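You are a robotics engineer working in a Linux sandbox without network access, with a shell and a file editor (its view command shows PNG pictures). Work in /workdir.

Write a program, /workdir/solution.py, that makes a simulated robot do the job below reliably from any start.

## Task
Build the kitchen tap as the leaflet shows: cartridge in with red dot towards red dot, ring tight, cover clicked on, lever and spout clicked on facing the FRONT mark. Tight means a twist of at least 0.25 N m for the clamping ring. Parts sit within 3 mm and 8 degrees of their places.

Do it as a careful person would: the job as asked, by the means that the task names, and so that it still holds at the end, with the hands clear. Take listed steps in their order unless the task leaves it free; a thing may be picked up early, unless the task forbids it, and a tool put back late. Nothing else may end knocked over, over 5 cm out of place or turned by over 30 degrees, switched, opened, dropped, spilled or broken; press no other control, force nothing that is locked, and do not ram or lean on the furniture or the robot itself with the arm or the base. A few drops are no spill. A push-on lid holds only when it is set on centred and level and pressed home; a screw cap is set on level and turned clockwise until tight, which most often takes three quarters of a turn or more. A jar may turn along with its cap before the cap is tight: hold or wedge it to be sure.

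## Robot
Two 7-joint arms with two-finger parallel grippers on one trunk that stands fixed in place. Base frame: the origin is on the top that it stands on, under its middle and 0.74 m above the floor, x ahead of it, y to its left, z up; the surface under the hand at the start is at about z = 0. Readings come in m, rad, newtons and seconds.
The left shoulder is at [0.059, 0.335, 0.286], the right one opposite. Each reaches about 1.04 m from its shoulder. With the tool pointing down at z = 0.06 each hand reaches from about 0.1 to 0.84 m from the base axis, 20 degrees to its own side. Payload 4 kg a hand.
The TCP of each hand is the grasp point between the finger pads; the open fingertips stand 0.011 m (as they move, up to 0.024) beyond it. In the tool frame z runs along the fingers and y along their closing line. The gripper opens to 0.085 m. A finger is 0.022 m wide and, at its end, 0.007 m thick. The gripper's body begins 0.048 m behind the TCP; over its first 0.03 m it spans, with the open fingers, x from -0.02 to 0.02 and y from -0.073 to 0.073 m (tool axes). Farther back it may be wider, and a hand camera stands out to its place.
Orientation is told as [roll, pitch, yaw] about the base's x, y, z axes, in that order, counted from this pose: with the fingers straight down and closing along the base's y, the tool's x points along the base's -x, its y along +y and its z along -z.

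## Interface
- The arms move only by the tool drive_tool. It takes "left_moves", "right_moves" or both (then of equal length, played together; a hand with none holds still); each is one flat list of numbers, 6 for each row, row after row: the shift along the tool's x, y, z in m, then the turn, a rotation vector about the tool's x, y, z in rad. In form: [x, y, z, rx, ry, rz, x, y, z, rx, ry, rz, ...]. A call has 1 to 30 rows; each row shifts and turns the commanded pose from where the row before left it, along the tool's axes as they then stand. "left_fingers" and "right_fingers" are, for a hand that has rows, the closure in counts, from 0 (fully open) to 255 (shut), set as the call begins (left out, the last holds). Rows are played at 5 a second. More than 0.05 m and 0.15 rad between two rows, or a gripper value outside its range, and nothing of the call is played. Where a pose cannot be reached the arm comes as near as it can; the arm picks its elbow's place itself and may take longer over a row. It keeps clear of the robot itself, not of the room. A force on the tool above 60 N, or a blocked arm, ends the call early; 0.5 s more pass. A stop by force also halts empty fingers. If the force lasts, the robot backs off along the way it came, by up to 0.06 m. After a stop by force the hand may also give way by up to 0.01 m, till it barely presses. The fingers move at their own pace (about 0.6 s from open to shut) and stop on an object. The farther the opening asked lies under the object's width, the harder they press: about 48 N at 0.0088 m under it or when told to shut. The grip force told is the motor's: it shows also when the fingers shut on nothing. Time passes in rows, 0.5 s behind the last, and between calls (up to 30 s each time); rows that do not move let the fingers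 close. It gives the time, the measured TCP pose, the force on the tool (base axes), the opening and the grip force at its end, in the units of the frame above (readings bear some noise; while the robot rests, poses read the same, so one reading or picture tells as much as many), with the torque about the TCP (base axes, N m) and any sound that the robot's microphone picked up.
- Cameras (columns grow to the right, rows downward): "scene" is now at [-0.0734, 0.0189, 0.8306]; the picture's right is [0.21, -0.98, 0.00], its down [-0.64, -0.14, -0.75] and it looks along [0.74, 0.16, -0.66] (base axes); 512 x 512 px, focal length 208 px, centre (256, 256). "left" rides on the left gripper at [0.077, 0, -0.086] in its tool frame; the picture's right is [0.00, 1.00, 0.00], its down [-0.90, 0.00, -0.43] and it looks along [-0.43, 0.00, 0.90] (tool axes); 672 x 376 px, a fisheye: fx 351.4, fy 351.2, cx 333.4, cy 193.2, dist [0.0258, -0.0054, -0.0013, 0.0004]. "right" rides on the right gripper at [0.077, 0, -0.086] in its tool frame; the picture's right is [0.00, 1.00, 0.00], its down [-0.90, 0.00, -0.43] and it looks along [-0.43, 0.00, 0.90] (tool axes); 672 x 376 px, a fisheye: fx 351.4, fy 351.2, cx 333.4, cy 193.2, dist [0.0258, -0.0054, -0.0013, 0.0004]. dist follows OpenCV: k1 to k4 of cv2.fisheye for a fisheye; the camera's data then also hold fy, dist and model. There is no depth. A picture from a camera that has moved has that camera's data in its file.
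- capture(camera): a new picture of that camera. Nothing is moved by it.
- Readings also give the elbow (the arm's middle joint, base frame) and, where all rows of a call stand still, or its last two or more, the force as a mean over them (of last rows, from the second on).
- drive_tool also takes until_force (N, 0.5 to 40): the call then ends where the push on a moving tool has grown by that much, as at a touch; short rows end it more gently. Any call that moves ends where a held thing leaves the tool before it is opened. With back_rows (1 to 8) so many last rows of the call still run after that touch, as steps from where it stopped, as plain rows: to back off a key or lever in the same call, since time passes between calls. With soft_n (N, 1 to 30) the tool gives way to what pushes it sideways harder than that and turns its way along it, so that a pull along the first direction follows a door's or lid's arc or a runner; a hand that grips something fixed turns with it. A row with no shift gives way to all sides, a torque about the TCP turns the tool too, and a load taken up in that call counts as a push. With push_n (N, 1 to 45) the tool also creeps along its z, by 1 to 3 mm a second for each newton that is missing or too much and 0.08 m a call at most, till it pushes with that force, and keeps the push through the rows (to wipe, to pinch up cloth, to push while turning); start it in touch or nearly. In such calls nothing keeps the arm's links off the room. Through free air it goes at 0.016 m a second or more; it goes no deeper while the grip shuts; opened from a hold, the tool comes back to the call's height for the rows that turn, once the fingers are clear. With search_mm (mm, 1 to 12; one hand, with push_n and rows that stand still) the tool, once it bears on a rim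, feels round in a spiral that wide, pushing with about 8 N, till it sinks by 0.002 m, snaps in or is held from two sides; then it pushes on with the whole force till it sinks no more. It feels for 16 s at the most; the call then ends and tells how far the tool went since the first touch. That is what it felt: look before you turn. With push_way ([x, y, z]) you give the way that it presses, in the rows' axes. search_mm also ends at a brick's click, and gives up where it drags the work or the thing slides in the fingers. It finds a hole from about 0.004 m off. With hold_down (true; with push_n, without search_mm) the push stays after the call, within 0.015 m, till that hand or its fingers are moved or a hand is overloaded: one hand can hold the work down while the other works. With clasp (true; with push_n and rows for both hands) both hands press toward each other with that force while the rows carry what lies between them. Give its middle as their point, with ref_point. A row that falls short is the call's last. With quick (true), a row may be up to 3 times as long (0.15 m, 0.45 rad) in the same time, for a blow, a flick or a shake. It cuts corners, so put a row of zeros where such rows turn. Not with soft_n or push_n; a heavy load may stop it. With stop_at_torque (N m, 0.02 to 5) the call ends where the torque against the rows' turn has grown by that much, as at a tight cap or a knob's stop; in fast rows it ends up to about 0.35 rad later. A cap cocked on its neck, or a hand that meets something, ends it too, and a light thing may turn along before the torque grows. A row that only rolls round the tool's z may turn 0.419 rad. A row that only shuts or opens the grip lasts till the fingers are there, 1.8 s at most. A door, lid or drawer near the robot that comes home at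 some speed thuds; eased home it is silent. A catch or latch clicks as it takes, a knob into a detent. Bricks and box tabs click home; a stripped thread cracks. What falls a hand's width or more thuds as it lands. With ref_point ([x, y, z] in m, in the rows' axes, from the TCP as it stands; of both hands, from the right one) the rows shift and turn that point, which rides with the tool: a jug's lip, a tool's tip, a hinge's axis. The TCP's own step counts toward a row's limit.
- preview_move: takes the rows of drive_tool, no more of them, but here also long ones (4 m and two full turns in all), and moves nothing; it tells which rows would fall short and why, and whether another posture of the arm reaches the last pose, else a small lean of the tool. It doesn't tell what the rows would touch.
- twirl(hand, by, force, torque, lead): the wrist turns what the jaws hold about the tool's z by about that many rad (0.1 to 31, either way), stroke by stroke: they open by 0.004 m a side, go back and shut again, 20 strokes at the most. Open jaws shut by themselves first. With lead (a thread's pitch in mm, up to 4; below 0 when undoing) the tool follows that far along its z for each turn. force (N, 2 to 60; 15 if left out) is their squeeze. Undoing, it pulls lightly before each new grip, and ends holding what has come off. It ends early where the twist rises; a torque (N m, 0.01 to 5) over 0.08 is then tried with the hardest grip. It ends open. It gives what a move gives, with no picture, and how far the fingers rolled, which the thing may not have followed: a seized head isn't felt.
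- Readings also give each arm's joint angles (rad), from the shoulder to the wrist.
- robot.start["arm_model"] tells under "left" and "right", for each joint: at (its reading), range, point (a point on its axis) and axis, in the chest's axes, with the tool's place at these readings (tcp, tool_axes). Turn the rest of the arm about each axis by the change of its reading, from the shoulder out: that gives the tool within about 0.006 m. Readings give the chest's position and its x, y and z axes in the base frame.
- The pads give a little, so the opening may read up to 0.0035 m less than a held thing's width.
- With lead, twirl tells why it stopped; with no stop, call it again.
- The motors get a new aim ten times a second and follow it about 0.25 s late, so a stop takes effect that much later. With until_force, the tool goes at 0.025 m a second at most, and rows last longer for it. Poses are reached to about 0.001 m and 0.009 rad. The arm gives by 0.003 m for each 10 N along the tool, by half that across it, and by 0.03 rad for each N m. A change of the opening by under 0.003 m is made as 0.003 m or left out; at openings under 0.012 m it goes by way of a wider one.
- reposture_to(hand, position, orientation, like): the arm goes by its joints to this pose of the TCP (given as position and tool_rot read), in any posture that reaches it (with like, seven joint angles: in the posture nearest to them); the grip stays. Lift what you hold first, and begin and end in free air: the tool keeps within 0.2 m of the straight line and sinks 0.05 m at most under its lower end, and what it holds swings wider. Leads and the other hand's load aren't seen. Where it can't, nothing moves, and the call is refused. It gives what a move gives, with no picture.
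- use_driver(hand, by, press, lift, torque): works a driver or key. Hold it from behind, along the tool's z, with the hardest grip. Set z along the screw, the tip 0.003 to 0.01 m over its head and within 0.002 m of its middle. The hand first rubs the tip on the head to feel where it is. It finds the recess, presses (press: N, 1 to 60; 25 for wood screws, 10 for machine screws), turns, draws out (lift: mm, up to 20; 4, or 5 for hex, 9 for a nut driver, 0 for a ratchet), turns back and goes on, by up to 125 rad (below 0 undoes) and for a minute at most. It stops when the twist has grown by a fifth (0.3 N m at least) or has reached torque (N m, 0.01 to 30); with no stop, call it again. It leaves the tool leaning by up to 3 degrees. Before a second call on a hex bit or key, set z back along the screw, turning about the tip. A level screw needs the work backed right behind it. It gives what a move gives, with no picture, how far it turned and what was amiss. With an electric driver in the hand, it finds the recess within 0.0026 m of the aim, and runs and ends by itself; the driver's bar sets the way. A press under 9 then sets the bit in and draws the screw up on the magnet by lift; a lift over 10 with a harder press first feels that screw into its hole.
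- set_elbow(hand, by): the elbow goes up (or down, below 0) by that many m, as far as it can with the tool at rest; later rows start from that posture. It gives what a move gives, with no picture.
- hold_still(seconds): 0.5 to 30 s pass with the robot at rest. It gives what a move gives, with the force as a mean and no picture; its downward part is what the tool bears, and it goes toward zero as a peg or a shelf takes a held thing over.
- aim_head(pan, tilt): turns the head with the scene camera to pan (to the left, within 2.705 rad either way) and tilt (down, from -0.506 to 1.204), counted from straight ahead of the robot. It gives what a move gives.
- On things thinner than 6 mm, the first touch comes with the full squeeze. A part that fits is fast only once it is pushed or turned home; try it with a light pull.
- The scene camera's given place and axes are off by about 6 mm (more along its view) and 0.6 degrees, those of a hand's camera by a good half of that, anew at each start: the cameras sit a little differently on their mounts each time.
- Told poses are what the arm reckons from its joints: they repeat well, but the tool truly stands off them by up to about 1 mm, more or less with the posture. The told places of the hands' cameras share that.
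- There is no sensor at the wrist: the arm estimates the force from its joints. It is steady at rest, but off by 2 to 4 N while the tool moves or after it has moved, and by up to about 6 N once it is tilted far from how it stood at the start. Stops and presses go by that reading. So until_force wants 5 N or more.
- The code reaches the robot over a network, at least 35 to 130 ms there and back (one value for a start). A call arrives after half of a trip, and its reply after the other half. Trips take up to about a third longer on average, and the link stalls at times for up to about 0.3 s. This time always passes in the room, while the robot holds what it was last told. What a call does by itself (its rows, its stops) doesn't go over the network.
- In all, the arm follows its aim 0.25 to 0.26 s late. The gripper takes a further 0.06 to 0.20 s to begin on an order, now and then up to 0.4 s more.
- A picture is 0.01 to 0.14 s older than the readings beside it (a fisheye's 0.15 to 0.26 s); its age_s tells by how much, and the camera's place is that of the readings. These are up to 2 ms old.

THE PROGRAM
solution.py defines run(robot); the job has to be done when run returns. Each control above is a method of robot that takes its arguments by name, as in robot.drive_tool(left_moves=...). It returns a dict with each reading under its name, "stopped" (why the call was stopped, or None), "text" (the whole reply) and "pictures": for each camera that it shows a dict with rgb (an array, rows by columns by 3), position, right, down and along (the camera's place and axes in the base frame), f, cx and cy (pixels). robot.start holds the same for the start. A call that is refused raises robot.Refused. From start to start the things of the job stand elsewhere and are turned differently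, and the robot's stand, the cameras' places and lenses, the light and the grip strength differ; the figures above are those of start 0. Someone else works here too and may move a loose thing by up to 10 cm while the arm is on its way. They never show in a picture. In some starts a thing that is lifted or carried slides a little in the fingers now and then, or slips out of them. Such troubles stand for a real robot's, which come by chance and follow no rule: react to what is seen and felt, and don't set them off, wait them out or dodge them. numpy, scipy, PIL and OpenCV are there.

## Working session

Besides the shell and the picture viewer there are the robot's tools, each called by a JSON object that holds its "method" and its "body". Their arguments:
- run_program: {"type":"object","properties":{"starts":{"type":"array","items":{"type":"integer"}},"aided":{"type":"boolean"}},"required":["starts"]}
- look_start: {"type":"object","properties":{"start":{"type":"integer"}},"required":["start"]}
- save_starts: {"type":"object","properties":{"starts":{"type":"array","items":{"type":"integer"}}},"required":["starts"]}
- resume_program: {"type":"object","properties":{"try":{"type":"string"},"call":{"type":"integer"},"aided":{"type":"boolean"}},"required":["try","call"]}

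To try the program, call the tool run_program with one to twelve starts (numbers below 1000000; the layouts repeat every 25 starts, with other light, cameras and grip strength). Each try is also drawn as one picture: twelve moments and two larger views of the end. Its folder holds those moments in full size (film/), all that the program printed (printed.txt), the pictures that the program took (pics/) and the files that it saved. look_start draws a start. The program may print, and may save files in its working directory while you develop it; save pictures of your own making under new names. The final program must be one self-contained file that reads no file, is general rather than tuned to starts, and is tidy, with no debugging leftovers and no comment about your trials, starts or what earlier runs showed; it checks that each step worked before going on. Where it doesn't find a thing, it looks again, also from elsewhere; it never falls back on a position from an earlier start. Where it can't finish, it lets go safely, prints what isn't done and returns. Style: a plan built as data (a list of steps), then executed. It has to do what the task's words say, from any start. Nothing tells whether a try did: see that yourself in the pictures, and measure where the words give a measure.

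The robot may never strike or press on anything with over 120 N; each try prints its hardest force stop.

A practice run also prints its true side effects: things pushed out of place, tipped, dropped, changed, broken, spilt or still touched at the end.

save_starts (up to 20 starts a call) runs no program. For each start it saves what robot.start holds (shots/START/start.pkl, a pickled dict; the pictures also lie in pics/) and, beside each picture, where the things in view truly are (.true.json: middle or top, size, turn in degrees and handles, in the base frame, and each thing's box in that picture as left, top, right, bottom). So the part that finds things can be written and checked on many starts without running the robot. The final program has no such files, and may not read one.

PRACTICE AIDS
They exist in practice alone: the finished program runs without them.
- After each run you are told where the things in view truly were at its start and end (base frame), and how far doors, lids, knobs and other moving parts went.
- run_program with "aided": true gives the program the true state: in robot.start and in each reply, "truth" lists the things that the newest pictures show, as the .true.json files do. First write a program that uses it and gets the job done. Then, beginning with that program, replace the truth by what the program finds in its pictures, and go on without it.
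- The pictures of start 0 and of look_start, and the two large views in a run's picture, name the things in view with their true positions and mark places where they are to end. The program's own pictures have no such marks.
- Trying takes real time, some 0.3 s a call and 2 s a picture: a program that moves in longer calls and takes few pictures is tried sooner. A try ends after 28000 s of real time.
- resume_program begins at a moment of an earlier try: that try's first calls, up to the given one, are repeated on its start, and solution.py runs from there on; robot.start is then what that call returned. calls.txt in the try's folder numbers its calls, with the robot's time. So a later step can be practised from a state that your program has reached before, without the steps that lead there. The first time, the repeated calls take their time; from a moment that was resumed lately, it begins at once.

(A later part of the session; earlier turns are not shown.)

```bash
cd /workdir; cat dev/src/40_motion.py dev/src/50_bench.py
```

```text
# ---------------------------------------------------------------------------- arms and hands

TOOL_DOWN = turn(Y, np.pi)
LINK_RADIUS = 0.055
FULL_GAP = 0.085
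ALOFT = shift(0.52, 0, 0.42) @ turn(Z, np.pi) @ TOOL_DOWN
TABLE = Body(Box((-600, 1400), (-1000, 1000), (-50, 0)))
TRUNK = Body(Pipe(60, [(0, 0, 0), (-80, 0, 850)]))


def zyz_angles(turns, flipped):
    """The angles about z, y and z that make each turn; flipped picks the other of the two sets."""
    angles = np.c_[np.arctan2(turns[:, 1, 2], turns[:, 0, 2]),
                   np.arccos(np.clip(turns[:, 2, 2], -1, 1)),
                   np.arctan2(turns[:, 2, 1], -turns[:, 2, 0])]
    other = (angles * (1, -1, 1) + (2 * np.pi, np.pi, 2 * np.pi)) % (2 * np.pi) - np.pi
    return np.where(flipped, other, angles)


class Arm:
    """Where joint angles put an arm, and which joint angles reach a pose."""

    CHOICES = grid(np.arange(-80, 81, 10) * DEG, (0, 1), (0, 1))
    JOINT_ROOM = np.array([0.25, 0.15, 0.25, 0.07, 0.25, 0.12, 0.3])

    def __init__(self, start, side):
        model = start["arm_model"][side]
        chest = frame(start["chest position"], np.transpose(start["chest axes"]))
        self.read_at = np.array(model["at"])
        self.points = carry(chest, model["point"])
        self.axes = unit(model["axis"] @ chest[:3, :3].T)
        self.tool = chest @ frame(model["tcp"], np.transpose(model["tool_axes"]))
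        self.low, self.high = np.transpose(model["range"])
        (self.upright,), (links,) = self.forward(np.zeros((1, 7)))
        self.shoulder = links[0]
        self.lengths = np.diff(np.r_[links[:, 2], self.upright[2, 3]])
        nudged = self.forward(np.eye(7) * 0.1)[0]
        self.signs = np.sign([twist(pose @ inverse(self.upright))[3:].sum() for pose in nudged])
        self.roll_sign = np.sign(self.axes[6] @ self.tool[:3, 2])
        self.outward = np.sign(self.shoulder[1])

    def forward(self, joints):
        """The tool's pose and the places of shoulder, elbow and wrist for rows of angles."""
        pose, places = np.eye(4), []
        for point, axis, angles in zip(self.points, self.axes, (joints - self.read_at).T):
            step = np.tile(np.eye(4), (len(joints), 1, 1))
            step[:, :3, :3] = Rotation.from_rotvec(np.outer(angles, axis)).as_matrix()
            step[:, :3, 3] = point - step[:, :3, :3] @ point
            pose = pose @ step
            places.append((pose @ np.r_[point, 1])[:, :3])
        return pose @ self.tool, np.stack(places[1::2], 1)

    def solutions(self, pose):
        """Joint angles for every swivel of the elbow and every branch; NaN where they don't do."""
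        upper, lower, hand = self.lengths
        swivel, flip_shoulder, flip_wrist = self.CHOICES.T[..., None]
        line = np.tile(pose[:3, 3] - hand * pose[:3, 2] - self.shoulder, (len(swivel), 1))
        for _ in range(3):
            squared = (line ** 2).sum(1, keepdims=True)
            bend = np.arccos(np.clip((squared - upper ** 2 - lower ** 2) / (2 * upper * lower), -1, 1))
            rise = np.arctan2(lower * np.sin(bend), upper + lower * np.cos(bend))
            left = unit(np.cross(Z, line))
            out = np.cross(unit(line), left) * np.cos(swivel) + left * np.sin(swivel)
            along, hinge = unit(line) * np.cos(rise) + out * np.sin(rise), np.cross(out, unit(line))
            upper_arm = np.stack([np.cross(hinge, along), hinge, along], -1)
            forearm = upper_arm @ Rotation.from_rotvec(bend * Y).as_matrix()
            wrist = forearm.transpose(0, 2, 1) @ pose[:3, :3] @ self.upright[:3, :3].T
            joints = self.signs * np.c_[zyz_angles(upper_arm, flip_shoulder), bend,
                                        zyz_angles(wrist, flip_wrist)]
            miss = pose[:3, 3] - self.forward(joints)[0][:, :3, 3]
            line = line + miss
        usable = ((joints > self.low + self.JOINT_ROOM) & (joints < self.high - self.JOINT_ROOM)
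                  & (np.linalg.norm(miss, axis=1, keepdims=True) < 0.008))
        return np.where(usable.all(1, keepdims=True), joints, np.nan)

    def postures(self, poses):
        """Ways to pass through nearby poses in one posture, with how awkward each is."""
        joints = np.array([self.solutions(pose) for pose in poses])
        room = np.minimum(joints - self.low, self.high - joints)[..., ::2]
        awkward = (np.exp(-room / 0.35).sum(-1) * 3
                   + 2 * np.exp(-(joints[..., [1, 5]] / 0.35) ** 2).sum(-1)
                   + 4 * np.exp(-joints[..., 3] / 0.4)).max(0)
        awkward += (self.CHOICES[:, 0] * self.outward - 0.25) ** 2
        usable = np.isfinite(awkward) & (np.abs(np.diff(joints, axis=0)) < 1.7).all((0, 2))
        return joints[:, usable], awkward[usable]

    def stages(self, first, last):
        """Joint angles to halt at, so that the tool never strays far from a straight line."""
        places = self.forward(np.linspace(first, last, 15))[0][:, :3, 3]
        line = Pipe(0, (places[[0, -1]] + [[0], [1e-6]]) / MM)
        if (line.distance(places).max() < 0.16 and np.abs(last - first).max() < 2.8
                and places[:, 2].min() > places[[0, -1], 2].min() - 0.035):
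            return [last]
        return self.stages(first, (first + last) / 2) + self.stages((first + last) / 2, last)

    def link_points(self, joints):
        shoulder, elbow, wrist = np.moveaxis(self.forward(joints)[1], 1, 0)
        return np.stack([shoulder + (elbow - shoulder) * part for part in (0.5, 0.65, 0.8)]
                        + [elbow + (wrist - elbow) * part for part in np.linspace(0, 1, 7)], 1)


def clearance(points, bodies, within=0.03):
    """The least distance of each set of points from the bodies, up to a limit."""
    return np.min([np.full(points.shape[:-2], within)]
                  + [body.nearness(points, within).min(-1) for body in bodies], axis=0)


def along_poses(poses, points):
    poses = np.asarray(poses)
    return points @ poses[:, :3, :3].transpose(0, 2, 1) + poses[:, None, :3, 3]


@functools.lru_cache(64)
def finger_points(gap, step):
    body = gripper(gap)
    return np.vstack([body.skin(step)] + [box.corners() for box in body.solids])


def has_room(poses, gaps, obstacles):
    """Whether the hand, at each of the openings, touches nothing at any of the poses."""
    if clearance(along_poses(poses, WRIST.skin(0.012)), obstacles, 0.01).min() < 0.007:
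        return False
    return all(clearance(along_poses(poses, finger_points(gap, step)), obstacles, 0.003).min() > MM
               for step in (0.03, 0.005) for gap in gaps)


def between(first, last, count):
    step = twist(inverse(first) @ last)
    return [first @ untwist(step * part) for part in np.linspace(0, 1, count + 1)[1:]]


class Unreachable(Setback):
    """A move could not be begun."""


class Missing(Setback):
    """A thorough search has failed."""


class Slip(Setback):
    """A part has left the fingers."""

    def __init__(self, part, body):
        super().__init__(f"the {part.name} slipped out of the fingers")
        self.part, self.body = part, body


class Link:
    """The robot, its newest readings and the snaps that it has heard."""

    def __init__(self, robot):
        self.robot, self.readings, self.snaps = robot, robot.start, 0

    def call(self, control, **arguments):
        try:
            self.readings = getattr(self.robot, control)(**arguments)
        except self.robot.Refused as refusal:
            raise Unreachable(f"{control} was refused: {refusal}") from None
        self.snaps += any("heard" in line and ("snap" in line or "click" in line)
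                          for line in self.readings["text"].splitlines())
        return self.readings

    def picture(self, camera):
        return self.robot.capture(camera=camera)["pictures"][camera]


@dataclass
class Load:
    """A part in a hand."""
    part: Part
    hold: np.ndarray        # its pose in the tool's frame
    width: float
    origin: np.ndarray      # the pose that it was taken from
    swivel: float = 0       # the turn about its seat with which it is to enter

    @property
    def grip(self):
        return Grip(inverse(self.hold), self.width)


class Hand:
    def __init__(self, link, side):
        self.link, self.side = link, side
        self.arm = Arm(link.readings, side)
        self.camera = Camera()
        self.load = None
        self.lens = inverse(self.pose) @ View(link.readings["pictures"][side], self.camera, ()).told

    def reading(self, name):
        return np.array(self.link.readings[f"{self.side}_{name}"], float)

    @property
    def pose(self):
        axes = Rotation.from_euler("xyz", self.reading("tool_rot")).as_matrix()
        return frame(self.reading("position"), axes) @ TOOL_DOWN

    @property
    def joints(self):
        return self.reading("joint angles")

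    @property
    def gap(self):
        return float(np.clip(self.reading("finger_gap"), 0, FULL_GAP))

    @property
    def push(self):
        """How hard the tool bears down."""
        return self.reading("ft_force")[2]

    @property
    def pads(self):
        """The frame of the tool, moved out to where the fingers bear on its load."""
        return self.pose @ shift(0, 0, finger_reach(self.gap) - 5 * MM)

    def bodies(self):
        """The arm, the gripper and the wrist."""
        links = self.arm.forward(self.joints[None])[1][0] / MM
        gap = self.load.width + 2 * MM if self.load else self.gap
        return [Body(Pipe(LINK_RADIUS / MM, [links[0] * (1, 1, 0), *links])),
                gripper(gap).at(self.pose), WRIST.at(self.pose)]

    @property
    def held(self):
        """What it holds, where that now is."""
        return self.load.part.shape.at(self.pose @ self.load.hold)

    def do(self, control, **arguments):
        """Runs a control and makes sure that the load is still there. Tells why it was stopped."""
        stopped = self.link.call(control, **arguments)["stopped"]
        if self.load and "left the tool" in str(stopped):
            self.link.call("hold_still", seconds=1)
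        if self.load and self.gap < 0.6 * self.load.width - 2 * MM:
            lost, self.load = Slip(self.load.part, self.held), None
            raise lost
        return stopped

    def drive(self, rows, **options):
        moves = {f"{self.side}_moves": [float(number) for number in np.ravel(rows)]}
        return self.do("drive_tool", **moves, **options)

    def slide(self, pose, step=0.02, **options):
        """Moves straight to a pose. Tells why it was stopped, if it was."""
        distance, angle = apart(self.pose, pose)
        poses = [self.pose, *between(self.pose, pose, int(max(distance / step, angle / 0.1)) + 1)]
        rows = [twist(inverse(first) @ second) for first, second in zip(poses, poses[1:])]
        for first in range(0, len(rows), 30):
            stopped = self.drive(rows[first:first + 30], **options)
            if stopped:
                return stopped
        return None

    def settle(self, seconds=0.7):
        self.do("hold_still", seconds=seconds)

    def rise(self, height):
        self.slide(shift(0, 0, height) @ self.pose)

    def bear_down(self, force, seconds=1, **options):
        """Pushes straight down. The push stays until the next move takes it back."""
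        way = (-Z @ self.pose[:3, :3]).tolist()
        self.drive(np.zeros((int(5 * seconds), 6)), push_n=force, push_way=way, **options)

    def line_up(self, pose):
        """Goes to a nearby pose in free air as exactly as the readings allow."""
        for _ in range(4):
            self.settle(0.5)
            distance, angle = apart(self.pose, pose)
            if distance < 0.15 * MM and angle < 0.2 * DEG:
                return
            self.slide(pose)

    def roll_to(self, angle):
        """Rolls the tool about its own axis till the wrist's last joint stands at an angle."""
        roll = (angle - self.joints[6]) * self.arm.roll_sign
        count = int(abs(roll) / 0.3) + 1
        self.drive([np.r_[0, 0, 0, roll / count * Z]] * count)

    def fingers(self, gap):
        counts = int(round(255 * (1 - np.clip(gap / FULL_GAP, 0, 1))))
        self.drive(np.zeros(6), **{f"{self.side}_fingers": counts})

    def reposture(self, pose, joints):
        angles = Rotation.from_matrix((pose @ TOOL_DOWN)[:3, :3]).as_euler("xyz")
        stopped = self.do("reposture_to", hand=self.side, position=pose[:3, 3].tolist(),
                          orientation=angles.tolist(), like=joints.tolist())
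        if stopped or apart(self.pose, pose)[0] > 0.01:
            raise Setback(f"the {self.side} hand was stopped on its way ({stopped})")

    def vantage(self, target, distance, lean, azimuth):
        """The tool's pose from which its camera looks at a point."""
        out = (turn(Z, azimuth) @ turn(Y, lean))[:3, 2]
        right = -turn(Z, azimuth)[:3, 1]
        axes = np.c_[right, np.cross(right, out), -out]
        return frame(target + out * distance, axes) @ turn(X, -6 * DEG) @ inverse(self.lens)

    def postures(self, poses, obstacles):
        """Joint angles at the first pose from which all poses are reached, by rising cost."""
        joints, awkward = self.arm.postures(poses)
        if not len(awkward):
            return []
        links = np.hstack([self.arm.link_points(each) for each in joints])
        free = clearance(links, obstacles, 0.1) > LINK_RADIUS + 0.025
        cost = awkward + np.abs(joints[0] - self.joints) @ (0.4, 0.4, 0.4, 0.2, 0.3, 0.3, 0.1)
        return [(cost[index], joints[0, index]) for index in np.argsort(cost) if free[index]]

    def hull(self):
        """Points all over the hand and what it holds, in the tool's frame."""
        points = [finger_points(self.gap, 0.015), WRIST.skin(0.03)]
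        if self.load:
            points.append(self.load.part.shape.at(self.load.hold).skin(0.01))
        return np.vstack(points)

    def leg_is_clear(self, first, last, obstacles, margin):
        joints = np.linspace(first, last, int(np.abs(last - first).max() / 0.06) + 5)
        links = clearance(self.arm.link_points(joints), obstacles, LINK_RADIUS + 0.02)
        if links.min() < min(links[0], links[-1]) - 0.005:
            return False
        poses = self.arm.forward(joints)[0]
        gone, left = (np.linalg.norm(poses[:, :3, 3] - poses[end, :3, 3], axis=1) for end in (0, -1))
        room = clearance(along_poses(poses, self.hull()), obstacles, 0.03)
        wanted = np.minimum(margin, np.minimum(room[0] + 0.1 * gone, room[-1] + 0.1 * left) - 0.003)
        return (room > wanted).all()

    def routes(self, poses, obstacles):
        """Clear ways to the first pose, each a list of joint angles; low and direct ones first."""
        def nearest(pose, joints):
            options = self.arm.solutions(pose)
            change = np.nan_to_num(np.abs(options - joints).sum(1), nan=np.inf)
            return [options[change.argmin()]] if change.min() < 3 else []

        def raised(pose, joints, height):
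            above = shift(0, 0, height - pose[2, 3]) @ pose
            is_free = clearance(carry(above, self.hull()), obstacles) > 0.015
            return nearest(above, joints) if is_free and height > pose[2, 3] + 0.02 else []

        def over(goals):
            return [raised(self.pose, self.joints, height) + raised(poses[0], joints, height) + [joints]
                    for height, joints in itertools.product((0, 0.17, 0.23, 0.3, 0.38), goals)]

        def kinds():
            goals = [joints for _, joints in self.postures(poses, obstacles)]
            yield over(goals[:1])
            yield over(goals[1:16:3])
            yield [raised(self.pose, self.joints, 0.38) + [aloft] + raised(poses[0], joints, 0.38) + [joints]
                   for joints in goals[:4:3] for _, aloft in self.postures([ALOFT], obstacles)[:9:2]]

        is_clear = functools.cache(lambda first, last, margin: self.leg_is_clear(
            np.array(first), np.array(last), obstacles, margin))
        for kind in kinds():
            routes = dict.fromkeys(tuple(map(tuple, [self.joints, *route])) for route in kind)
            for margin, route in itertools.product((0.028, 0.015), routes):
                legs = list(zip(route, route[1:]))
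                if all(is_clear(*leg, margin) for leg in legs):
                    yield [stage for leg in legs for stage in self.arm.stages(*np.array(leg))]

    def reach(self, options, obstacles):
        """Goes to the first pose of the easiest option, and tells which that was, or None.

        An option is a cost and the poses that the hand has to be able to go on to.
        """
        ranked = sorted((cost + posture[0], index) for index, (cost, poses) in enumerate(options)
                        for posture in self.postures(poses, obstacles)[:1])
        for _, index in ranked[:8]:
            for route in itertools.islice(self.routes(options[index][1], obstacles), 4):
                try:
                    for joints in route[:-1]:
                        self.reposture(self.arm.forward(joints[None])[0][0], joints)
                    self.reposture(options[index][1][0], route[-1])
                    return index
                except Unreachable:
                    continue
        return None


# ---------------------------------------------------------------------------- the bench

# How readily a fit shifts (mm) and turns (degrees) a body along and about x, y and z.
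FLAT_GIVE = (10, 10, 1, 0.2, 0.2, 5)
LOOSE_GIVE = (4, 4, 4, 8, 8, 10)
SPIN_GIVE = (1, 1, 1, 2, 2, 15)
CLOSE_GIVE = (1, 1, 0.4, 0.5, 0.5, 1)
SLAB_GIVE = (1, 1, 1, 0.1, 0.1, 0.2)
GRIP_GIVE = (1, 0.3, 0.2, 0.2, 0.2, 0.5)
SLIDE_GIVE = (0.5, 0.3, 2, 0.2, 0.2, 0.5)
PIVOT_GIVE = (3, 0.3, 3, 0.5, 6, 1.5)

# The support from which a thing is worth a closer look, from which it counts as seen, and from
# which a part in the fingers is taken to sit as it is thought to.
LIKELY, SURE, PLAIN = 0.17, 0.26, 0.34


class Bench:
    """What stands where on the table, as last seen."""

    def __init__(self):
        self.places = {}
        self.fitted = []
        self.unexplored = []

    def seat(self, part):
        return self.places[slab] @ part.seat

    def body(self, thing):
        return thing.shape.at(self.seat(thing) if thing in self.fitted else self.places[thing])

    def things(self, *without):
        return [thing for thing in self.places if thing not in without]

    def sight(self, views, *without, more=()):
        things = self.things(*without)
        return Sight(views, [*map(self.body, things), *more], [self.body(leaflet)] if leaflet in things else [])

    def obstacles(self, *without):
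        return [TABLE, TRUNK, *self.unexplored] + [
            thing.room.at(self.places[thing]) if thing.room else self.body(thing)
            for thing in self.things(*without)]

    def offset(self, part, pose):
        """How far a pose of a part is from its seat: sideways, in height, in tilt and in turn."""
        mouth = shift(0, 0, part.entry)
        off = inverse(self.seat(part) @ mouth) @ pose @ mouth
        return np.linalg.norm(off[:2, 3]), off[2, 3], tilt(off), abs(heading(off)) * (not part.is_round)

    def has_entered(self, part, pose, fully=False):
        """Whether the tap guides a part; with fully, whether only force takes it any deeper."""
        aside, height, tilted, turned = self.offset(part, pose)
        highest = part.loose + 2.5 * MM if fully else part.entry - 4 * MM
        return (aside < 4.5 * MM and -3 * MM < height < highest and tilted < 9 * DEG
                and turned < part.swivel + 25 * DEG)

    def could_lie(self, thing, body):
        """Whether a body would rest on something where it is, and not stick in it."""
        skin = body.skin(0.004 if thing in PARTS else 0.02)
        others = [TABLE, *map(self.body, self.things(thing))]
        room = np.min([other.nearness(skin, 0.01) for other in others], axis=0)
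        printed = leaflet in self.things(thing) and np.mean(
            leaflet.room.at(self.places[leaflet]).distance(skin) < 0) > 0.15
        return room.min() < 5 * MM and np.mean(room < -3 * MM) < 0.1 and not printed

    def candidates(self, thing, views, centre, half, cell=2.5 * MM, leaning=False):
        """Where in a square a thing may be, with the support for each place; the best first."""
        sight = self.sight(views, thing)
        slices = Field(sight, centre, half, cell)
        ups = thing.leaning_ups if leaning else thing.ups
        peaks = [peak for up in ups for peak in slices.sweep(
            thing.shape, resting(up), thing.floors, thing.is_round and abs(up[2]) == 1, 2 if leaning else 5)]
        seeds = [thing.shape.at(pose) for pose in self.usual_poses(thing)
                 if np.abs(pose[:2, 3] - centre[:2]).max() < half]
        seeds += [seed for _, seed in sorted(peaks, key=lambda peak: -peak[0])[:24]]
        give, spin_give = (LOOSE_GIVE, SPIN_GIVE) if thing in PARTS else (FLAT_GIVE, FLAT_GIVE)
        bodies = [sight.fit(seed, give) for seed in seeds]
        bodies += [sight.fit(seed, give, reaches=(14, 10, *REACHES)) for seed in seeds[:9]]
        rated = [(sight.support(body), body) for body in bodies if self.could_lie(thing, body)]
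        kept = []
        for support, body in sorted(rated, key=lambda pair: -pair[0]):
            if support > LIKELY / 2 and all(np.linalg.norm(body.middle - other.middle) > 0.02
                                            for _, other in kept):
                body = sight.best_fit([body.at(body.pose @ turn(Z, angle))
                                       for angle in around(thing.spins)], spin_give)
                kept.append((sight.support(body), body))
        return sorted([pair for pair in kept if pair[0] > LIKELY], key=lambda pair: -pair[0])

    def usual_poses(self, thing):
        poses = [self.places[thing]] if thing in self.places else []
        if thing in PARTS:
            poses += [self.seat(thing) @ shift(0, 0, part * thing.entry) for part in (0, 0.5, 1)]
            if thing.holder is not None:
                poses.append(self.places[thing.board] @ thing.holder)
        return poses

    def note(self, thing, views, centre, half, cell=2.5 * MM):
        """Notes a thing at its likeliest place in the pictures. Tells whether it has one."""
        found = self.candidates(thing, views, centre, half, cell)
        if found:
            self.places[thing] = found[0][1].pose
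        return bool(found)

    def refresh(self, views, centre):
        """Follows whatever near a point is no longer where it was."""
        for thing in self.things(leaflet, *self.fitted):
            body, sight = self.body(thing), self.sight(views, thing)
            if (np.linalg.norm(body.middle - centre) < 0.22
                    and sight.support(sight.fit(body, CLOSE_GIVE)) < SURE):
                self.note(thing, views, body.middle, 0.15)

    def search_spots(self, part, first):
        """Points around which to look for a part, in order."""
        spots = [first] + [self.body(thing).middle for thing in (part.board, slab, *BOARDS)]
        spots += [first + 0.2 * way for way in level_ways(6)]
        return thinned([np.r_[spot[:2], 0.02] for spot in spots], 0.08)

    def free_spots(self, part, near):
        """Places on the boards with room around them, well apart; near and roomy ones first."""
        on_board = grid(spread(-0.07, 0.07, 0.02), spread(-0.1, 0.1, 0.02), [BOARD_TOP])
        spots = np.vstack([carry(self.places[board], on_board) for board in BOARDS])
        others = [fixture.at(self.places[board]) for board, fixture in zip(BOARDS, (RAILS, PEGS))]
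        others += [self.body(thing) for thing in self.things(part, *BOARDS)]
        room = clearance(spots[:, None] + np.outer((0.01, 0.06, 0.11), Z), others, 0.08)
        order = np.argsort(np.linalg.norm(spots - near, axis=1) - 4 * room)
        return thinned(spots[order][room[order] > 0.03], 0.055)
```

```bash
cd /workdir; cat dev/src/60_lookout.py dev/src/80_plan.py
```

```text
# ---------------------------------------------------------------------------- looking

HEAD_AIMS = [(0, 0.85), (0, 1.1), (0.5, 0.85), (-0.5, 0.85), (0, 0.6)]
PARK_HEIGHT = 0.42
UNSEEN = Body(Box((150, 1400), (-1000, 1000), (-50, 300)))

# Standpoints of a hand's camera: its distance, its lean and its azimuth (in degrees, from the
# way that the arm reaches), and how far aside of the target it aims.
SLAB_VIEWS = [(0.27, 15, -130, 0.03, 0), (0.23, 40, -75, 0, 0.04), (0.21, 20, -20, -0.03, 0),
              (0.24, 42, 30, 0, -0.04), (0.21, 22, 80, 0.02, 0.02), (0.25, 35, 130, 0, 0)]
WIDE_VIEWS = [(0.34, 18, azimuth, 0, 0) for azimuth in (110, 0, -110)]
CLOSE_VIEWS = [(0.16, 35, -70, 0, 0), (0.16, 35, 70, 0, 0), (0.2, 25, 180, 0, 0),
               (0.22, 15, 70, 0, 0), (0.22, 15, -70, 0, 0)]


class Lookout:
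    """Works with one hand at a time and keeps the bench up to date."""

    def __init__(self, robot):
        self.link = Link(robot)
        self.hands = [Hand(self.link, side) for side in ("left", "right")]
        self.hand = None
        self.bench = Bench()

    @property
    def other(self):
        return next(hand for hand in self.hands if hand is not self.hand)

    def obstacles(self, *without):
        other = self.other
        load = [other.held] if other.load else []
        return [*self.bench.obstacles(*without), *other.bodies(), *load]

    def hands_for(self, point):
        """Both hands, the handier for a point first."""
        return sorted(self.hands, key=lambda hand: np.linalg.norm(point - hand.arm.shoulder)
                      - 0.1 * (hand is self.hand))

    def park(self):
        """Takes the hand at work out to its own side, above everything."""
        if self.hand is None:
            return
        side = self.hand.arm.outward
        options = [(0, [shift(0.36, 0.48 * side, PARK_HEIGHT) @ turn(Z, yaw * side * DEG) @ TOOL_DOWN])
                   for yaw in (-90, -45, -135)]
        if self.hand.reach(options, self.obstacles()) is None:
            raise Setback(f"the {self.hand.side} hand finds no way aside")
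        self.hand = None

    def use(self, hand):
        if self.hand is not hand:
            self.park()
            self.hand = hand
        if not hand.camera.calibrated:
            self.learn_camera()

    def look(self):
        hand = self.hand
        hand.settle()
        return View(self.link.picture(hand.side), hand.camera, hand.bodies()[:2] + self.other.bodies())

    def view_from(self, target, distance, lean, azimuth):
        """A picture of a point from a standpoint or from near it, or None."""
        hand, obstacles, options = self.hand, self.obstacles(), []
        if hand.gap < FULL_GAP - 2 * MM:
            hand.fingers(FULL_GAP)
        for turned, farther in itertools.product((0, 20, -20, 40, -40, 65, -65), (0, 0.04, 0.1)):
            pose = hand.vantage(target, distance + farther, lean, azimuth + turned * DEG)
            if clearance(carry(pose, hand.hull()), obstacles) > 0.025:
                options.append((abs(turned) / 10 + farther * 60, [pose]))
        return None if hand.reach(options, obstacles) is None else self.look()

    def views(self, target, standpoints, margin=0, enough=None):
        """Pictures of a point from those standpoints that the hand at work gets to."""
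        outward = bearing(target - self.hand.arm.shoulder)
        views = (self.view_from(target + (*aside, 0), distance + margin, lean * DEG, outward + azimuth * DEG)
                 for distance, lean, azimuth, *aside in standpoints)
        return list(itertools.islice(filter(None, views), enough))

    def survey(self, target, standpoints=WIDE_VIEWS, **options):
        """Two or more pictures of a point, by whichever hand gets them."""
        for hand in self.hands_for(target):
            self.use(hand)
            views = self.views(target, standpoints, **options)
            if len(views) > 1:
                return views
        raise Unreachable("the hands find no standpoints to look from")

    def side_view(self):
        """A picture of the held part by the other hand, along the closing line, or None."""
        worker, helper = self.hand, self.other
        target, closing = worker.held.middle, worker.pose[:3, 1]
        ways = sorted((closing, -closing), key=(target - helper.arm.shoulder).dot)
        self.hand = helper
        try:
            views = (self.view_from(target, 0.26, 55 * DEG, bearing(way)) for way in ways)
            view = next(filter(None, views), None) if helper.camera.calibrated else None
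            self.park()
        finally:
            self.hand = worker
        return view

    def learn_camera(self):
        """Calibrates the hand's camera on the slab, and then places the slab exactly."""
        bench, views = self.bench, []
        for margin in (0, 0.03):
            centre = bench.body(slab).middle
            views += self.views(centre, SLAB_VIEWS, margin)
            if len(views) < 3:
                continue
            balance_colours(views, bench.body(slab))
            calibrate(views, bench.body(slab))
            if bench.note(slab, views[:3], centre, 0.14, 4 * MM) and calibrate(views, bench.body(slab)):
                bench.places[slab] = bench.sight(views, slab).fit(bench.body(slab), FLAT_GIVE).pose
                balance_colours(views, bench.body(slab))
                self.hand.camera.calibrated = True
                return
        raise Setback(f"the {self.hand.side} camera could not be calibrated")

    def overview(self):
        """Finds the leaflet and the slab with the head's camera; gives the boards' poses."""
        bench, camera, ahead = self.bench, Camera(), np.array([0.45, 0, 0])
        bench.places, bench.unexplored = {}, [UNSEEN]
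        for hand in self.hands:
            hand.rise(PARK_HEIGHT - hand.pose[2, 3])
        for self.hand in self.hands:
            self.park()
        bench.unexplored = []
        for pan, tilt_down in HEAD_AIMS:
            self.link.call("aim_head", pan=pan, tilt=tilt_down)
            self.hands[0].settle()
            arms = [body for hand in self.hands for body in hand.bodies()]
            views = [View(self.link.picture("scene"), camera, arms)]
            if all(thing in bench.places or bench.note(thing, views, ahead, 0.7, 6 * MM)
                   for thing in (leaflet, slab)):
                balance_colours(views, bench.body(slab))
                found = bench.candidates(any_board, views, bench.body(slab).middle, 0.55, 6 * MM)
                boards = [body.pose for _, body in found]
                others = [pose for pose in boards if apart(pose, boards[0])[0] > 0.18]
                if others:
                    return [boards[0], others[0]]
        raise Setback("the slab, the boards and the leaflet were not all found")

    def take_stock(self):
        """Finds the slab, tells the boards apart and notes where the parts lie."""
        bench, surveys = self.bench, []
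        boards = sorted(self.overview(), key=lambda pose: -pose[1, 3])
        rough = bench.body(slab).middle
        bench.unexplored = [BOARD_ROOM.at(pose) for pose in boards]
        for pose in boards:
            views = self.survey(pose[:3, 3])
            found = bench.candidates(any_board, views, pose[:3, 3], 0.2, 4 * MM)
            if not found:
                raise Setback("a board is not where it seemed to be")
            pose = found[0][1].pose
            surveys.append((bench.sight(views).support(PEGS.at(pose)), pose, views))
        surveys.sort(key=lambda survey: survey[0])
        bench.places.update({board: pose for board, (_, pose, _) in zip(BOARDS, surveys)})
        bench.places[leaflet] = shift(bench.body(slab).middle - rough) @ bench.places[leaflet]
        bench.unexplored = []
        for part in PARTS:
            _, pose, views = surveys[BOARDS.index(part.board)]
            if not bench.note(part, views, pose[:3, 3], 0.24) and part.holder is not None:
                bench.places[part] = pose @ part.holder

    def examine(self, part, guess):
        """Looks closely where a part is thought to be, and notes it if it is seen there."""
        bench = self.bench
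        bench.places[part] = guess.pose
        size = np.linalg.norm(guess.skin(0.01) - guess.middle, axis=1).max()
        try:
            views = self.survey(guess.middle, CLOSE_VIEWS, margin=size, enough=2)
        except Unreachable:
            views = []
        if views and apart(guess.pose, bench.seat(part))[0] < 0.05:
            bench.places[slab] = bench.sight(views, slab).fit(bench.body(slab), SLAB_GIVE).pose
        for support, body in views and bench.candidates(part, views, guess.middle, size + 0.04)[:1]:
            if support > SURE and np.linalg.norm(body.middle - guess.middle) < 0.03:
                bench.places[part] = body.pose
                return True
        del bench.places[part]
        return False

    def guesses(self, part, near):
        """Where a part may be: its last place, then what surveys show well, then what they hint at."""
        bench, hints = self.bench, []
        if part in bench.places:
            near = bench.body(part).middle
            yield bench.body(part)
        for centre in bench.search_spots(part, bench.body(part.board).middle if near is None else near):
            try:
                views = self.survey(centre)
            except Unreachable:
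                continue
            bench.refresh(views, centre)
            for cell, leaning in ((2.5 * MM, False), (3.5 * MM, True)):
                found = bench.candidates(part, views, centre, 0.24, cell, leaning)[:2]
                yield from (body for support, body in found if support >= SURE)
                hints += [(support, body) for support, body in found if support < SURE]
        yield from (body for _, body in sorted(hints, key=lambda hint: -hint[0])[:8])

    def find(self, part, near=None):
        """Notes exactly how a part lies. If it isn't where it was, it is searched for."""
        if not any(self.examine(part, guess) for guess in self.guesses(part, near)):
            raise Missing(f"the {part.name} is nowhere to be seen")


# ---------------------------------------------------------------------------- the plan

@dataclass
class Step:
    goal: str
    part: Part
    fasten: Callable
    options: dict = field(default_factory=dict)


PLAN = [
    Step("cartridge in, red dot towards red dot", cartridge, Fitter.push_home),
    Step("clamping ring tight", ring, Fitter.screw_tight),
    Step("cover clicked on", cover, Fitter.press_home, {"gap": 0.031}),
    Step("lever clicked on, facing FRONT", lever, Fitter.press_home, {"gap": 0}),
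    Step("spout clicked in, facing FRONT", spout, Fitter.push_home),
]
ATTEMPTS = 10


def perform(fitter, step):
    """Takes a part from wherever it is to being fast in its place."""
    part, bench = step.part, fitter.bench
    for _ in range(7):
        fitter.find(part, fitter.lost_at.pop(part, None))
        if bench.has_entered(part, bench.places[part], fully=True):
            break
        fitter.clicked.discard(part)
        if fitter.fetch(part):
            fitter.insert(part)
            break
        if not fitter.turn_over(part):
            fitter.shove(part)
    else:
        raise Setback(f"the {part.name} will not stand upright")
    step.fasten(fitter, part, **step.options)
    fitter.inspect(part)
    bench.fitted.append(part)


def persist(fitter, action, *arguments):
    """Tries an action till it works. Tells whether it did."""
    trouble = None
    for _ in range(ATTEMPTS):
        try:
            if trouble:
                fitter.recover(trouble)
            action(fitter, *arguments)
            return True
        except Setback as setback:
            print(f"Setback: {setback}")
            if isinstance(setback, Missing) and isinstance(trouble, Missing):
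                break
            trouble = setback
    return False


def withdraw(fitter):
    fitter.recover(None)
    fitter.park()
    for fitter.hand in fitter.hands:
        fitter.park()


def run(robot):
    fitter = Fitter(robot)
    left_to_do = list(PLAN)
    if persist(fitter, Fitter.take_stock):
        while left_to_do and persist(fitter, perform, left_to_do[0]):
            print(f"Done: {left_to_do.pop(0).goal}")
    persist(fitter, withdraw)
    for step in left_to_do:
        print(f"NOT done: {step.goal}")
```

```bash
cd /workdir; cat dev/src/70_fitter.py
```

```text
# ---------------------------------------------------------------------------- handling

GUARD = 12          # N: a touch that ends an approach
HOVER = 0.06        # above a seat, a part is clear of the tap
FIRM = 23           # N: a push that shows a part to be at its stop
TIGHT = 0.4         # N m
STROKE = 2.8        # a turn that stays in the middle of the wrist's range
PRESSES = (12, 20, 27, 33, 39, 45, 45)


@dataclass
class Hold:
    """A grip that the hand has room for, with its opening and the poses on its way."""
    grip: Grip
    gap: float
    poses: list
    cost: float
    up: np.ndarray


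def standoff(part, grip):
    """How far the tool has to draw back from a grip to be clear of the part."""
    behind = carry(inverse(grip.tool), part.shape.skin(0.004))[:, 2].min()
    return max(0.05, finger_reach(grip.width) - behind + 0.022)


def laid(part, up, spot, yaw):
    """The pose of a part that lies on a spot with one of its own directions up."""
    body = part.shape.at(turn(Z, yaw) @ resting(up))
    return shift(spot - (*body.middle[:2], body.creases(8)[:, 2].min())) @ body.pose


def least_fall(part, grip, up):
    """How far above a floor a part has to be let go for the hand to stay clear of that floor."""
    tool = laid(part, up, np.zeros(3), 0) @ grip.tool
    return max(0, 2 * MM - carry(tool, finger_points(grip.width + 0.012, 0.03))[:, 2].min(),
               8 * MM - carry(tool, WRIST.skin(0.012))[:, 2].min())


class Fitter(Lookout):
    """Takes parts, turns them over, sets them in and makes them fast."""

    def __init__(self, robot):
        super().__init__(robot)
        self.clicked = set()
        self.lost_at = {}
        self.bumps = []     # poses that the tool could not get to

    # ---- planning

    def hold_at(self, hand, part, pose, grip, cost=0, up=Z):
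        """How a hand gets to a grip on a part that has a pose, or None."""
        tool, obstacles = pose @ grip.tool, self.bench.obstacles(part)
        if any(np.less(apart(tool, bump), (0.015, 20 * DEG)).all() for bump in self.bumps):
            return None
        way = [tool @ shift(0, 0, -back) for back in np.linspace(standoff(part, grip), 0, 6)]
        lifted = [shift(0, 0, height) @ tool for height in np.linspace(0, HOVER, 5)]
        poses = [way[0], tool, lifted[-1]]
        if has_room(lifted, [grip.width], obstacles) and hand.postures(poses, obstacles):
            for spare in (0.024, 0.010):
                if has_room(way, [grip.width + spare], obstacles + [part.shape.at(pose)]):
                    return Hold(grip, grip.width + spare, poses, cost + 4 * (spare < 0.02), up)
        return None

    def holds(self, hand, part, pose, grips, ups=(Z,)):
        """Holds by which a part can be taken from a pose and brought to stand with an up."""
        rated = []
        for grip in grips:
            tool, pointing = pose @ grip.tool, grip.tool[:3, 2]
            up = min(ups, key=pointing.dot)
            leans = np.arccos(np.clip([-tool[2, 2], -up @ pointing], -1, 1))
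            askew = np.abs([tool[2, 1], up @ grip.tool[:3, 1]])
            is_turned = up @ pose[2, :3] < 0.9
            if leans.max() < part.most_lean and askew[0] < 0.65 and askew[1] < (0.15 if is_turned else 0.5):
                rated.append((grip.cost + 4 * leans @ leans + 10 * askew.sum(), grip, up))
        for cost, grip, up in sorted(rated, key=lambda each: each[0]):
            hold = least_fall(part, grip, up) < 8 * MM and self.hold_at(hand, part, pose, grip, cost, up)
            if hold:
                yield hold

    def seatings(self, hand, part, grip):
        """Each swivel with which a part can be entered, and the tool's poses above and at the seat."""
        obstacles = self.bench.obstacles(part)
        for swivel in sorted(np.arange(-part.swivel, part.swivel + DEG, 30 * DEG), key=abs):
            poses = [self.bench.seat(part) @ turn(Z, swivel) @ shift(0, 0, height) @ grip.tool
                     for height in (HOVER, part.loose)]
            if has_room(poses, [grip.width], obstacles) and hand.postures(poses, obstacles):
                yield swivel, poses

    def fitting_holds(self, hand, part, pose):
        """Holds by which a part can be taken from a pose straight to its seat."""
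        return (hold for hold in itertools.islice(self.holds(hand, part, pose, part.grips), 12)
                if any(self.seatings(hand, part, hold.grip)))

    def leads_on(self, part, pose, stands):
        """Whether a hand can take a part from a pose to its seat or to one of the stands."""
        return any(any(self.fitting_holds(hand, part, pose))
                   or any(any(self.holds(hand, part, pose, part.handles, ups)) for ups in stands)
                   for hand in self.hands_for(pose[:3, 3]))

    def rests(self, hand, part, grip, up, near):
        """Poses on free spots in which a hand can let go of a part with a direction up."""
        others, fall = self.bench.obstacles(part), least_fall(part, grip, up)
        for spot, yaw in itertools.product(self.bench.free_spots(part, near)[:10], around(8)):
            pose = laid(part, up, spot + fall * Z, yaw)
            if (clearance(part.shape.at(pose).skin(0.006) + 0.006 * Z, others) > 0.005
                    and self.hold_at(hand, part, pose, grip)):
                yield pose

    def shoves(self, hand, part):
        """The tool's poses for pushing a part, with shut fingers, to where it can be taken."""
        bench = self.bench
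        body, obstacles = bench.body(part), bench.obstacles(part)
        skin, fingers = body.skin(0.004), finger_points(0, 0.005)
        floor = skin[:, 2].min()
        ways = sorted(level_ways(16), key=(body.middle - bench.body(slab).middle).dot)
        for distance, way in itertools.product((0.04, 0.07, 0.11), ways):
            slides = [shift(way * gone) for gone in spread(0.005, distance, 0.01)]
            rooms = clearance(along_poses([np.eye(4), *slides], skin[skin[:, 2] > floor + 5 * MM]), obstacles)
            if (rooms.min() < min(rooms[0] - MM, 0)
                    or not self.leads_on(part, shift(way * distance) @ body.pose, part.stands)):
                continue
            for lean, side, roll in grid((0, 30, 50), around(4), (0, np.pi)):
                tool = turn(Z, bearing(way) + side) @ turn(Y, -lean * DEG) @ TOOL_DOWN @ turn(Z, roll)
                tips = carry(tool, fingers)
                tool = shift((*body.middle[:2], floor + 4 * MM) - tips[tips[:, 2] < tips[:, 2].min() + MM].mean(0)) @ tool
                starts = [shift(-way * back) @ tool for back in np.arange(0.02, 0.11, 0.004)]
                start = starts[np.argmax(clearance(along_poses(starts, fingers), [body]) > 4 * MM)]
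                poses = [start @ shift(0, 0, -0.06), start, shift(way * (distance + 4 * MM)) @ start]
                if (has_room(between(*poses[1::-1], 6), [0], obstacles + [body])
                        and has_room(between(*poses[1:], 12), [0], obstacles) and hand.postures(poses, obstacles)):
                    yield poses
                    break

    # ---- taking and letting go

    def take(self, hand, part, holds):
        """Closes a hand on a part by the easiest of the holds. Tells whether it got to one."""
        bench = self.bench
        self.use(hand)
        hand.fingers(min(hold.gap for hold in holds))
        choice = hand.reach([(hold.cost, hold.poses) for hold in holds], self.obstacles())
        if choice is None:
            return False
        grip = holds[choice].grip
        if holds[choice].gap > hand.gap + 5 * MM:
            hand.fingers(holds[choice].gap)
        sight = bench.sight([self.look()], part)
        body = sight.fit(bench.body(part), CLOSE_GIVE)
        if sight.edge_support(body) < LIKELY:
            raise Setback(f"the {part.name} is no longer where it was")
        bench.places[part] = body.pose
        if hand.slide(body.pose @ grip.tool, until_force=GUARD):
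            self.bumps.append(body.pose @ grip.tool)
            raise Setback(f"the hand met something on its way to the {part.name}")
        hand.line_up(body.pose @ grip.tool)
        hand.fingers(0)
        if not -4 * MM < hand.gap - grip.width < 2.5 * MM:
            raise Setback(f"the fingers missed the {part.name}")
        hand.load = Load(part, inverse(grip.tool), grip.width, body.pose)
        self.note_hold(bench.sight([self.look()], part).fit(hand.held, GRIP_GIVE, hand.pads))
        return True

    def note_hold(self, body):
        self.hand.load.hold = inverse(self.hand.pose) @ body.pose

    def lift(self):
        del self.bench.places[self.hand.load.part]
        self.hand.rise(HOVER)

    def release(self):
        hand = self.hand
        load, hand.load = hand.load, None
        self.bench.places[load.part] = hand.pose @ load.hold
        hand.fingers(load.width + 0.012)
        return load

    def let_go(self):
        if self.hand.load:
            load = self.release()
            self.hand.slide(self.hand.pose @ shift(0, 0, -standoff(load.part, load.grip)))

    def check_hold(self, view):
        """Follows a part that has slid up or down in the fingers. Tells whether all is as it was."""
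        hand = self.hand
        sight, expected = self.bench.sight([view], hand.load.part), hand.held
        steady = sight.fit(expected, GRIP_GIVE, hand.pads)
        slid = sight.best_fit([expected.at(shift(0, 0, rise * MM) @ expected.pose)
                               for rise in (-10, -7, -4, 4, 7, 10)], SLIDE_GIVE, hand.pads)
        body = slid if sight.edge_support(slid) > 1.15 * sight.edge_support(steady) else steady
        self.note_hold(body)
        return sight.edge_support(body) > PLAIN and np.linalg.norm(body.middle - expected.middle) < MM

    def remeasure_hold(self, view):
        """Finds out anew how the part sits, with a second picture from the side if there is one."""
        hand, bench, beside = self.hand, self.bench, self.side_view()
        sight, body, pads = bench.sight([view], hand.load.part), hand.held, hand.pads
        if beside:
            stone = self.slab_in(beside)
            if stone:
                beside.told = bench.places[slab] @ stone.back @ beside.told
            sight = bench.sight([view, beside], hand.load.part)
        moves = [pads @ shift(across * MM, 0, along * MM) @ turn(Y, angle * DEG) @ inverse(pads)
                 for across, along, angle in grid((-3, 3), (-4, 0, 4), range(-35, 36, 5))]
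        moved = sight.best_fit([body.at(move @ body.pose) for move in [np.eye(4), *moves]], PIVOT_GIVE, pads)
        if beside or sight.edge_support(moved) > 1.15 * sight.edge_support(body):
            body = moved
        if sight.edge_support(body) < (SURE + LIKELY) / 2:
            raise Setback(f"it is not clear how the {hand.load.part.name} sits in the hand")
        self.note_hold(body)

    def set_down(self, poses):
        """Lets go of the held part in the first of the poses that the hand gets to."""
        hand, load = self.hand, self.hand.load
        for pose in poses:
            path = [shift(0, 0, height) @ pose @ load.grip.tool for height in (HOVER, 0)]
            if hand.reach([(0, path)], self.obstacles(load.part)) is not None:
                self.check_hold(self.look())
                hand.line_up(shift(0, 0, HOVER - 0.02) @ pose @ load.grip.tool)
                hand.slide(shift(0, 0, -MM) @ pose @ load.grip.tool, 0.004, until_force=GUARD)
                return self.let_go()
        raise Unreachable(f"there is no place to set the {load.part.name} down")

    def fetch(self, part):
        """Lifts a part by a grip that it can be fitted with. Tells whether there is one."""
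        pose = self.bench.places[part]
        for hand in self.hands_for(pose[:3, 3]):
            holds = list(self.fitting_holds(hand, part, pose))
            if holds and self.take(hand, part, holds):
                self.lift()
                return True
        return False

    def turn_over(self, part):
        """Sets a part down as near to ready for fitting as one move gets it. Tells whether it could."""
        pose = self.bench.places[part]
        for (rank, ups), hand in itertools.product(enumerate(part.stands), self.hands_for(pose[:3, 3])):
            for hold in itertools.islice(self.holds(hand, part, pose, part.handles, ups), 6):
                rests = (rest for rest in self.rests(hand, part, hold.grip, hold.up, pose[:3, 3])
                         if self.leads_on(part, rest, part.stands[:rank]))
                first = next(rests, None)
                if first is not None and self.take(hand, part, [hold]):
                    self.lift()
                    self.set_down(itertools.chain([first], rests))
                    return True
        return False

    def shove(self, part):
        """Pushes a part out of a cramped place."""
        for hand in self.hands_for(self.bench.body(part).middle):
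            for poses in itertools.islice(self.shoves(hand, part), 4):
                self.use(hand)
                hand.fingers(0)
                if hand.reach([(0, poses)], self.obstacles()) is not None:
                    if not hand.slide(poses[1], until_force=GUARD):
                        hand.slide(poses[2], until_force=GUARD)
                        moved = (hand.pose - poses[1])[:2, 3]
                        self.bench.places[part] = shift(moved, 0) @ self.bench.places[part]
                    hand.slide(hand.pose @ shift(0, 0, -0.06))
                    return
        raise Unreachable(f"the {part.name} lies where it can't be taken")

    # ---- fitting

    def over_seat(self, height):
        load = self.hand.load
        return self.bench.seat(load.part) @ turn(Z, load.swivel) @ shift(0, 0, height) @ load.grip.tool

    def held_height(self):
        return self.bench.offset(self.hand.load.part, self.hand.held.pose)[1]

    def slab_in(self, view):
        """The slab as a picture shows it past the held part, or None."""
        hand, bench = self.hand, self.bench
        sight = bench.sight([view], slab, hand.load.part, more=[hand.held])
        body = sight.fit(bench.body(slab), SLAB_GIVE, bench.seat(hand.load.part))
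        return body if sight.edge_support(body) > LIKELY else None

    def aim(self, in_doubt=False):
        """Measures the held part and the slab anew, in one picture."""
        hand, part, view = self.hand, self.hand.load.part, self.look()
        unchanged = self.check_hold(view)
        stone = self.slab_in(view)
        if not stone:
            raise Setback("the slab is no longer where it was")
        self.bench.places[slab] = stone.pose
        if in_doubt or not unchanged:
            self.remeasure_hold(view)
            poses = [self.over_seat(part.entry + above) for above in (4 * MM, -4 * MM)]
            if not hand.postures(poses, self.obstacles(part)):
                raise Setback(f"the {part.name} has turned too far in the fingers")

    def insert(self, part):
        """Carries the held part to the tap and enters it."""
        hand, load, bench = self.hand, self.hand.load, self.bench
        seatings = list(self.seatings(hand, part, load.grip))
        choice = hand.reach([(0 if part.is_round else 8 * abs(swivel), poses) for swivel, poses in seatings],
                            self.obstacles(part))
        if choice is None:
            raise Unreachable(f"the hand finds no way to the tap with the {part.name}")
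        load.swivel = seatings[choice][0]
        for attempt in range(4):
            self.aim(in_doubt=attempt > 0)
            hand.line_up(self.over_seat(max(self.held_height(), part.entry + 4 * MM)))
            hand.slide(self.over_seat(part.entry + 4 * MM), until_force=GUARD)
            self.aim()
            hand.line_up(self.over_seat(part.entry + 2.5 * MM))
            hand.slide(self.over_seat(part.loose), 0.002, until_force=GUARD)
            hand.settle()
            if not bench.has_entered(part, hand.held.pose):
                hand.bear_down(10, search_mm=3)
            hand.bear_down(2)
            view = self.look()
            if not self.check_hold(view) and bench.has_entered(part, hand.held.pose):
                self.remeasure_hold(view)
            if bench.has_entered(part, hand.held.pose):
                return
            hand.rise(max(0.01, part.entry + 8 * MM - self.held_height()))
        raise Setback(f"the {part.name} does not enter")

    def press(self, part):
        """Pushes harder and harder till the part clicks or, if it has no click, is firmly down."""
        hand, snaps = self.hand, self.link.snaps
        for force in PRESSES:
            hand.bear_down(force, seconds=1.4, soft_n=3)
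            if self.link.snaps > snaps:
                self.clicked.add(part)
                break
            if not part.clicks and hand.push > FIRM and self.held_height() < MM:
                break
        hand.bear_down(1, seconds=2)

    def regrip(self, part):
        """Makes sure that a hand holds a part that has entered, firmly and from above."""
        if self.hand.load and (part.firm_grips or tilt(self.hand.pose @ TOOL_DOWN) > 25 * DEG):
            self.let_go()
            self.find(part)
        if self.hand.load:
            return
        seat, pose = self.bench.seat(part), self.bench.places[part]
        if not self.bench.has_entered(part, pose):
            raise Setback(f"the {part.name} has come out again")
        swivel = heading(inverse(seat) @ pose) * part.is_round
        for hand in self.hands_for(pose[:3, 3]):
            holds = list(itertools.islice(self.holds(hand, part, pose, part.firm_grips or part.grips), 12))
            for hold in holds:
                hold.poses[2:] = between(hold.poses[1], seat @ turn(Z, swivel) @ hold.grip.tool, 2)
            holds = [hold for hold in holds if hand.postures(hold.poses, self.bench.obstacles(part))]
            if holds and self.take(hand, part, holds):
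                hand.load.swivel = swivel
                hand.slide(self.over_seat(self.held_height()))
                return
        raise Unreachable(f"no hand gets at the {part.name} on the tap")

    def push_home(self, part):
        """Pushes a part home in the grip that holds it."""
        self.regrip(part)
        self.press(part)
        self.let_go()

    def press_home(self, part, gap):
        """Presses a part home with the fingertips on its top."""
        hand, bench = self.hand, self.bench
        self.let_go()
        hand.fingers(gap)
        top = bench.body(part).skin(0.004)[:, 2].max() + finger_reach(gap)
        options = [(0, [shift(bench.seat(part)[:2, 3], top + above) @ turn(Z, yaw) @ TOOL_DOWN
                        for above in (0.035, 0.002)])
                   for yaw in heading(hand.pose @ TOOL_DOWN) + around(4)]
        choice = hand.reach(options, self.obstacles())
        if choice is None:
            raise Unreachable(f"the hand finds no way onto the {part.name}")
        hand.slide(options[choice][1][1], until_force=GUARD)
        self.press(part)
        hand.rise(0.04)

    def screw_tight(self, part):
        """Turns a part down its thread till the twist is well above what counts as tight."""
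        self.regrip(part)
        hand, bench = self.hand, self.bench
        hand.bear_down(6, soft_n=3)
        hand.bear_down(1)
        self.release()
        grips = [bench.seat(part) @ turn(Z, angle) @ shift(0, 0, 3.5 * MM) @ part.grips[0].tool
                 for angle in around(180)]
        for _ in range(16):
            hand.roll_to(-STROKE / 2 * hand.arm.roll_sign)
            hand.line_up(min(grips, key=lambda pose: apart(pose, hand.pose)[1]))
            stopped = hand.do("twirl", hand=hand.side, by=STROKE, force=25, torque=TIGHT, lead=1.5)
            if stopped:
                break
        if "torque asked for" not in str(stopped):
            raise Setback(f"the {part.name} is not tight yet ({stopped})")
        bench.places[part] = bench.seat(part)
        hand.rise(0.05)

    def inspect(self, part):
        """Makes sure that a part is at its place, and fast."""
        self.find(part)
        aside, height, *angles = self.bench.offset(part, self.bench.places[part])
        if not self.bench.has_entered(part, self.bench.places[part]) or height > 2.7 * MM or max(angles) > 5.5 * DEG:
            raise Setback(f"the {part.name} is {np.hypot(aside, height) / MM:.1f} mm and "
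                          f"{max(angles) / DEG:.0f} degrees off its place")
        if part.clicks and part not in self.clicked:
            raise Setback(f"the {part.name} has not clicked")

    def recover(self, setback):
        """Leaves the hand empty and in free air."""
        hand = self.hand
        if isinstance(setback, Slip):
            self.bench.places.pop(setback.part, None)
            self.lost_at[setback.part] = setback.body.middle
        if hand is None:
            return
        if hand.load:
            self.put_away()
        if clearance(carry(hand.pose, hand.hull()), self.obstacles()) < 0.02:
            hand.fingers(hand.gap + 0.012)
            hand.slide(hand.pose @ shift(0, 0, -0.06))

    def put_away(self):
        """Puts the held part back where it came from, or else on a free spot."""
        hand, load, bench = self.hand, self.hand.load, self.bench
        hand.bear_down(1, seconds=0.4)
        if load.part in bench.places or bench.has_entered(load.part, hand.held.pose):
            return self.let_go()
        if clearance(hand.held.skin(0.006), bench.obstacles()) < 0.02:
            hand.rise(0.04)
        back = [] if bench.has_entered(load.part, load.origin) else [load.origin]
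        self.set_down(itertools.chain(back, self.rests(
            hand, load.part, load.grip, hand.held.pose[2, :3], hand.held.middle)))
```

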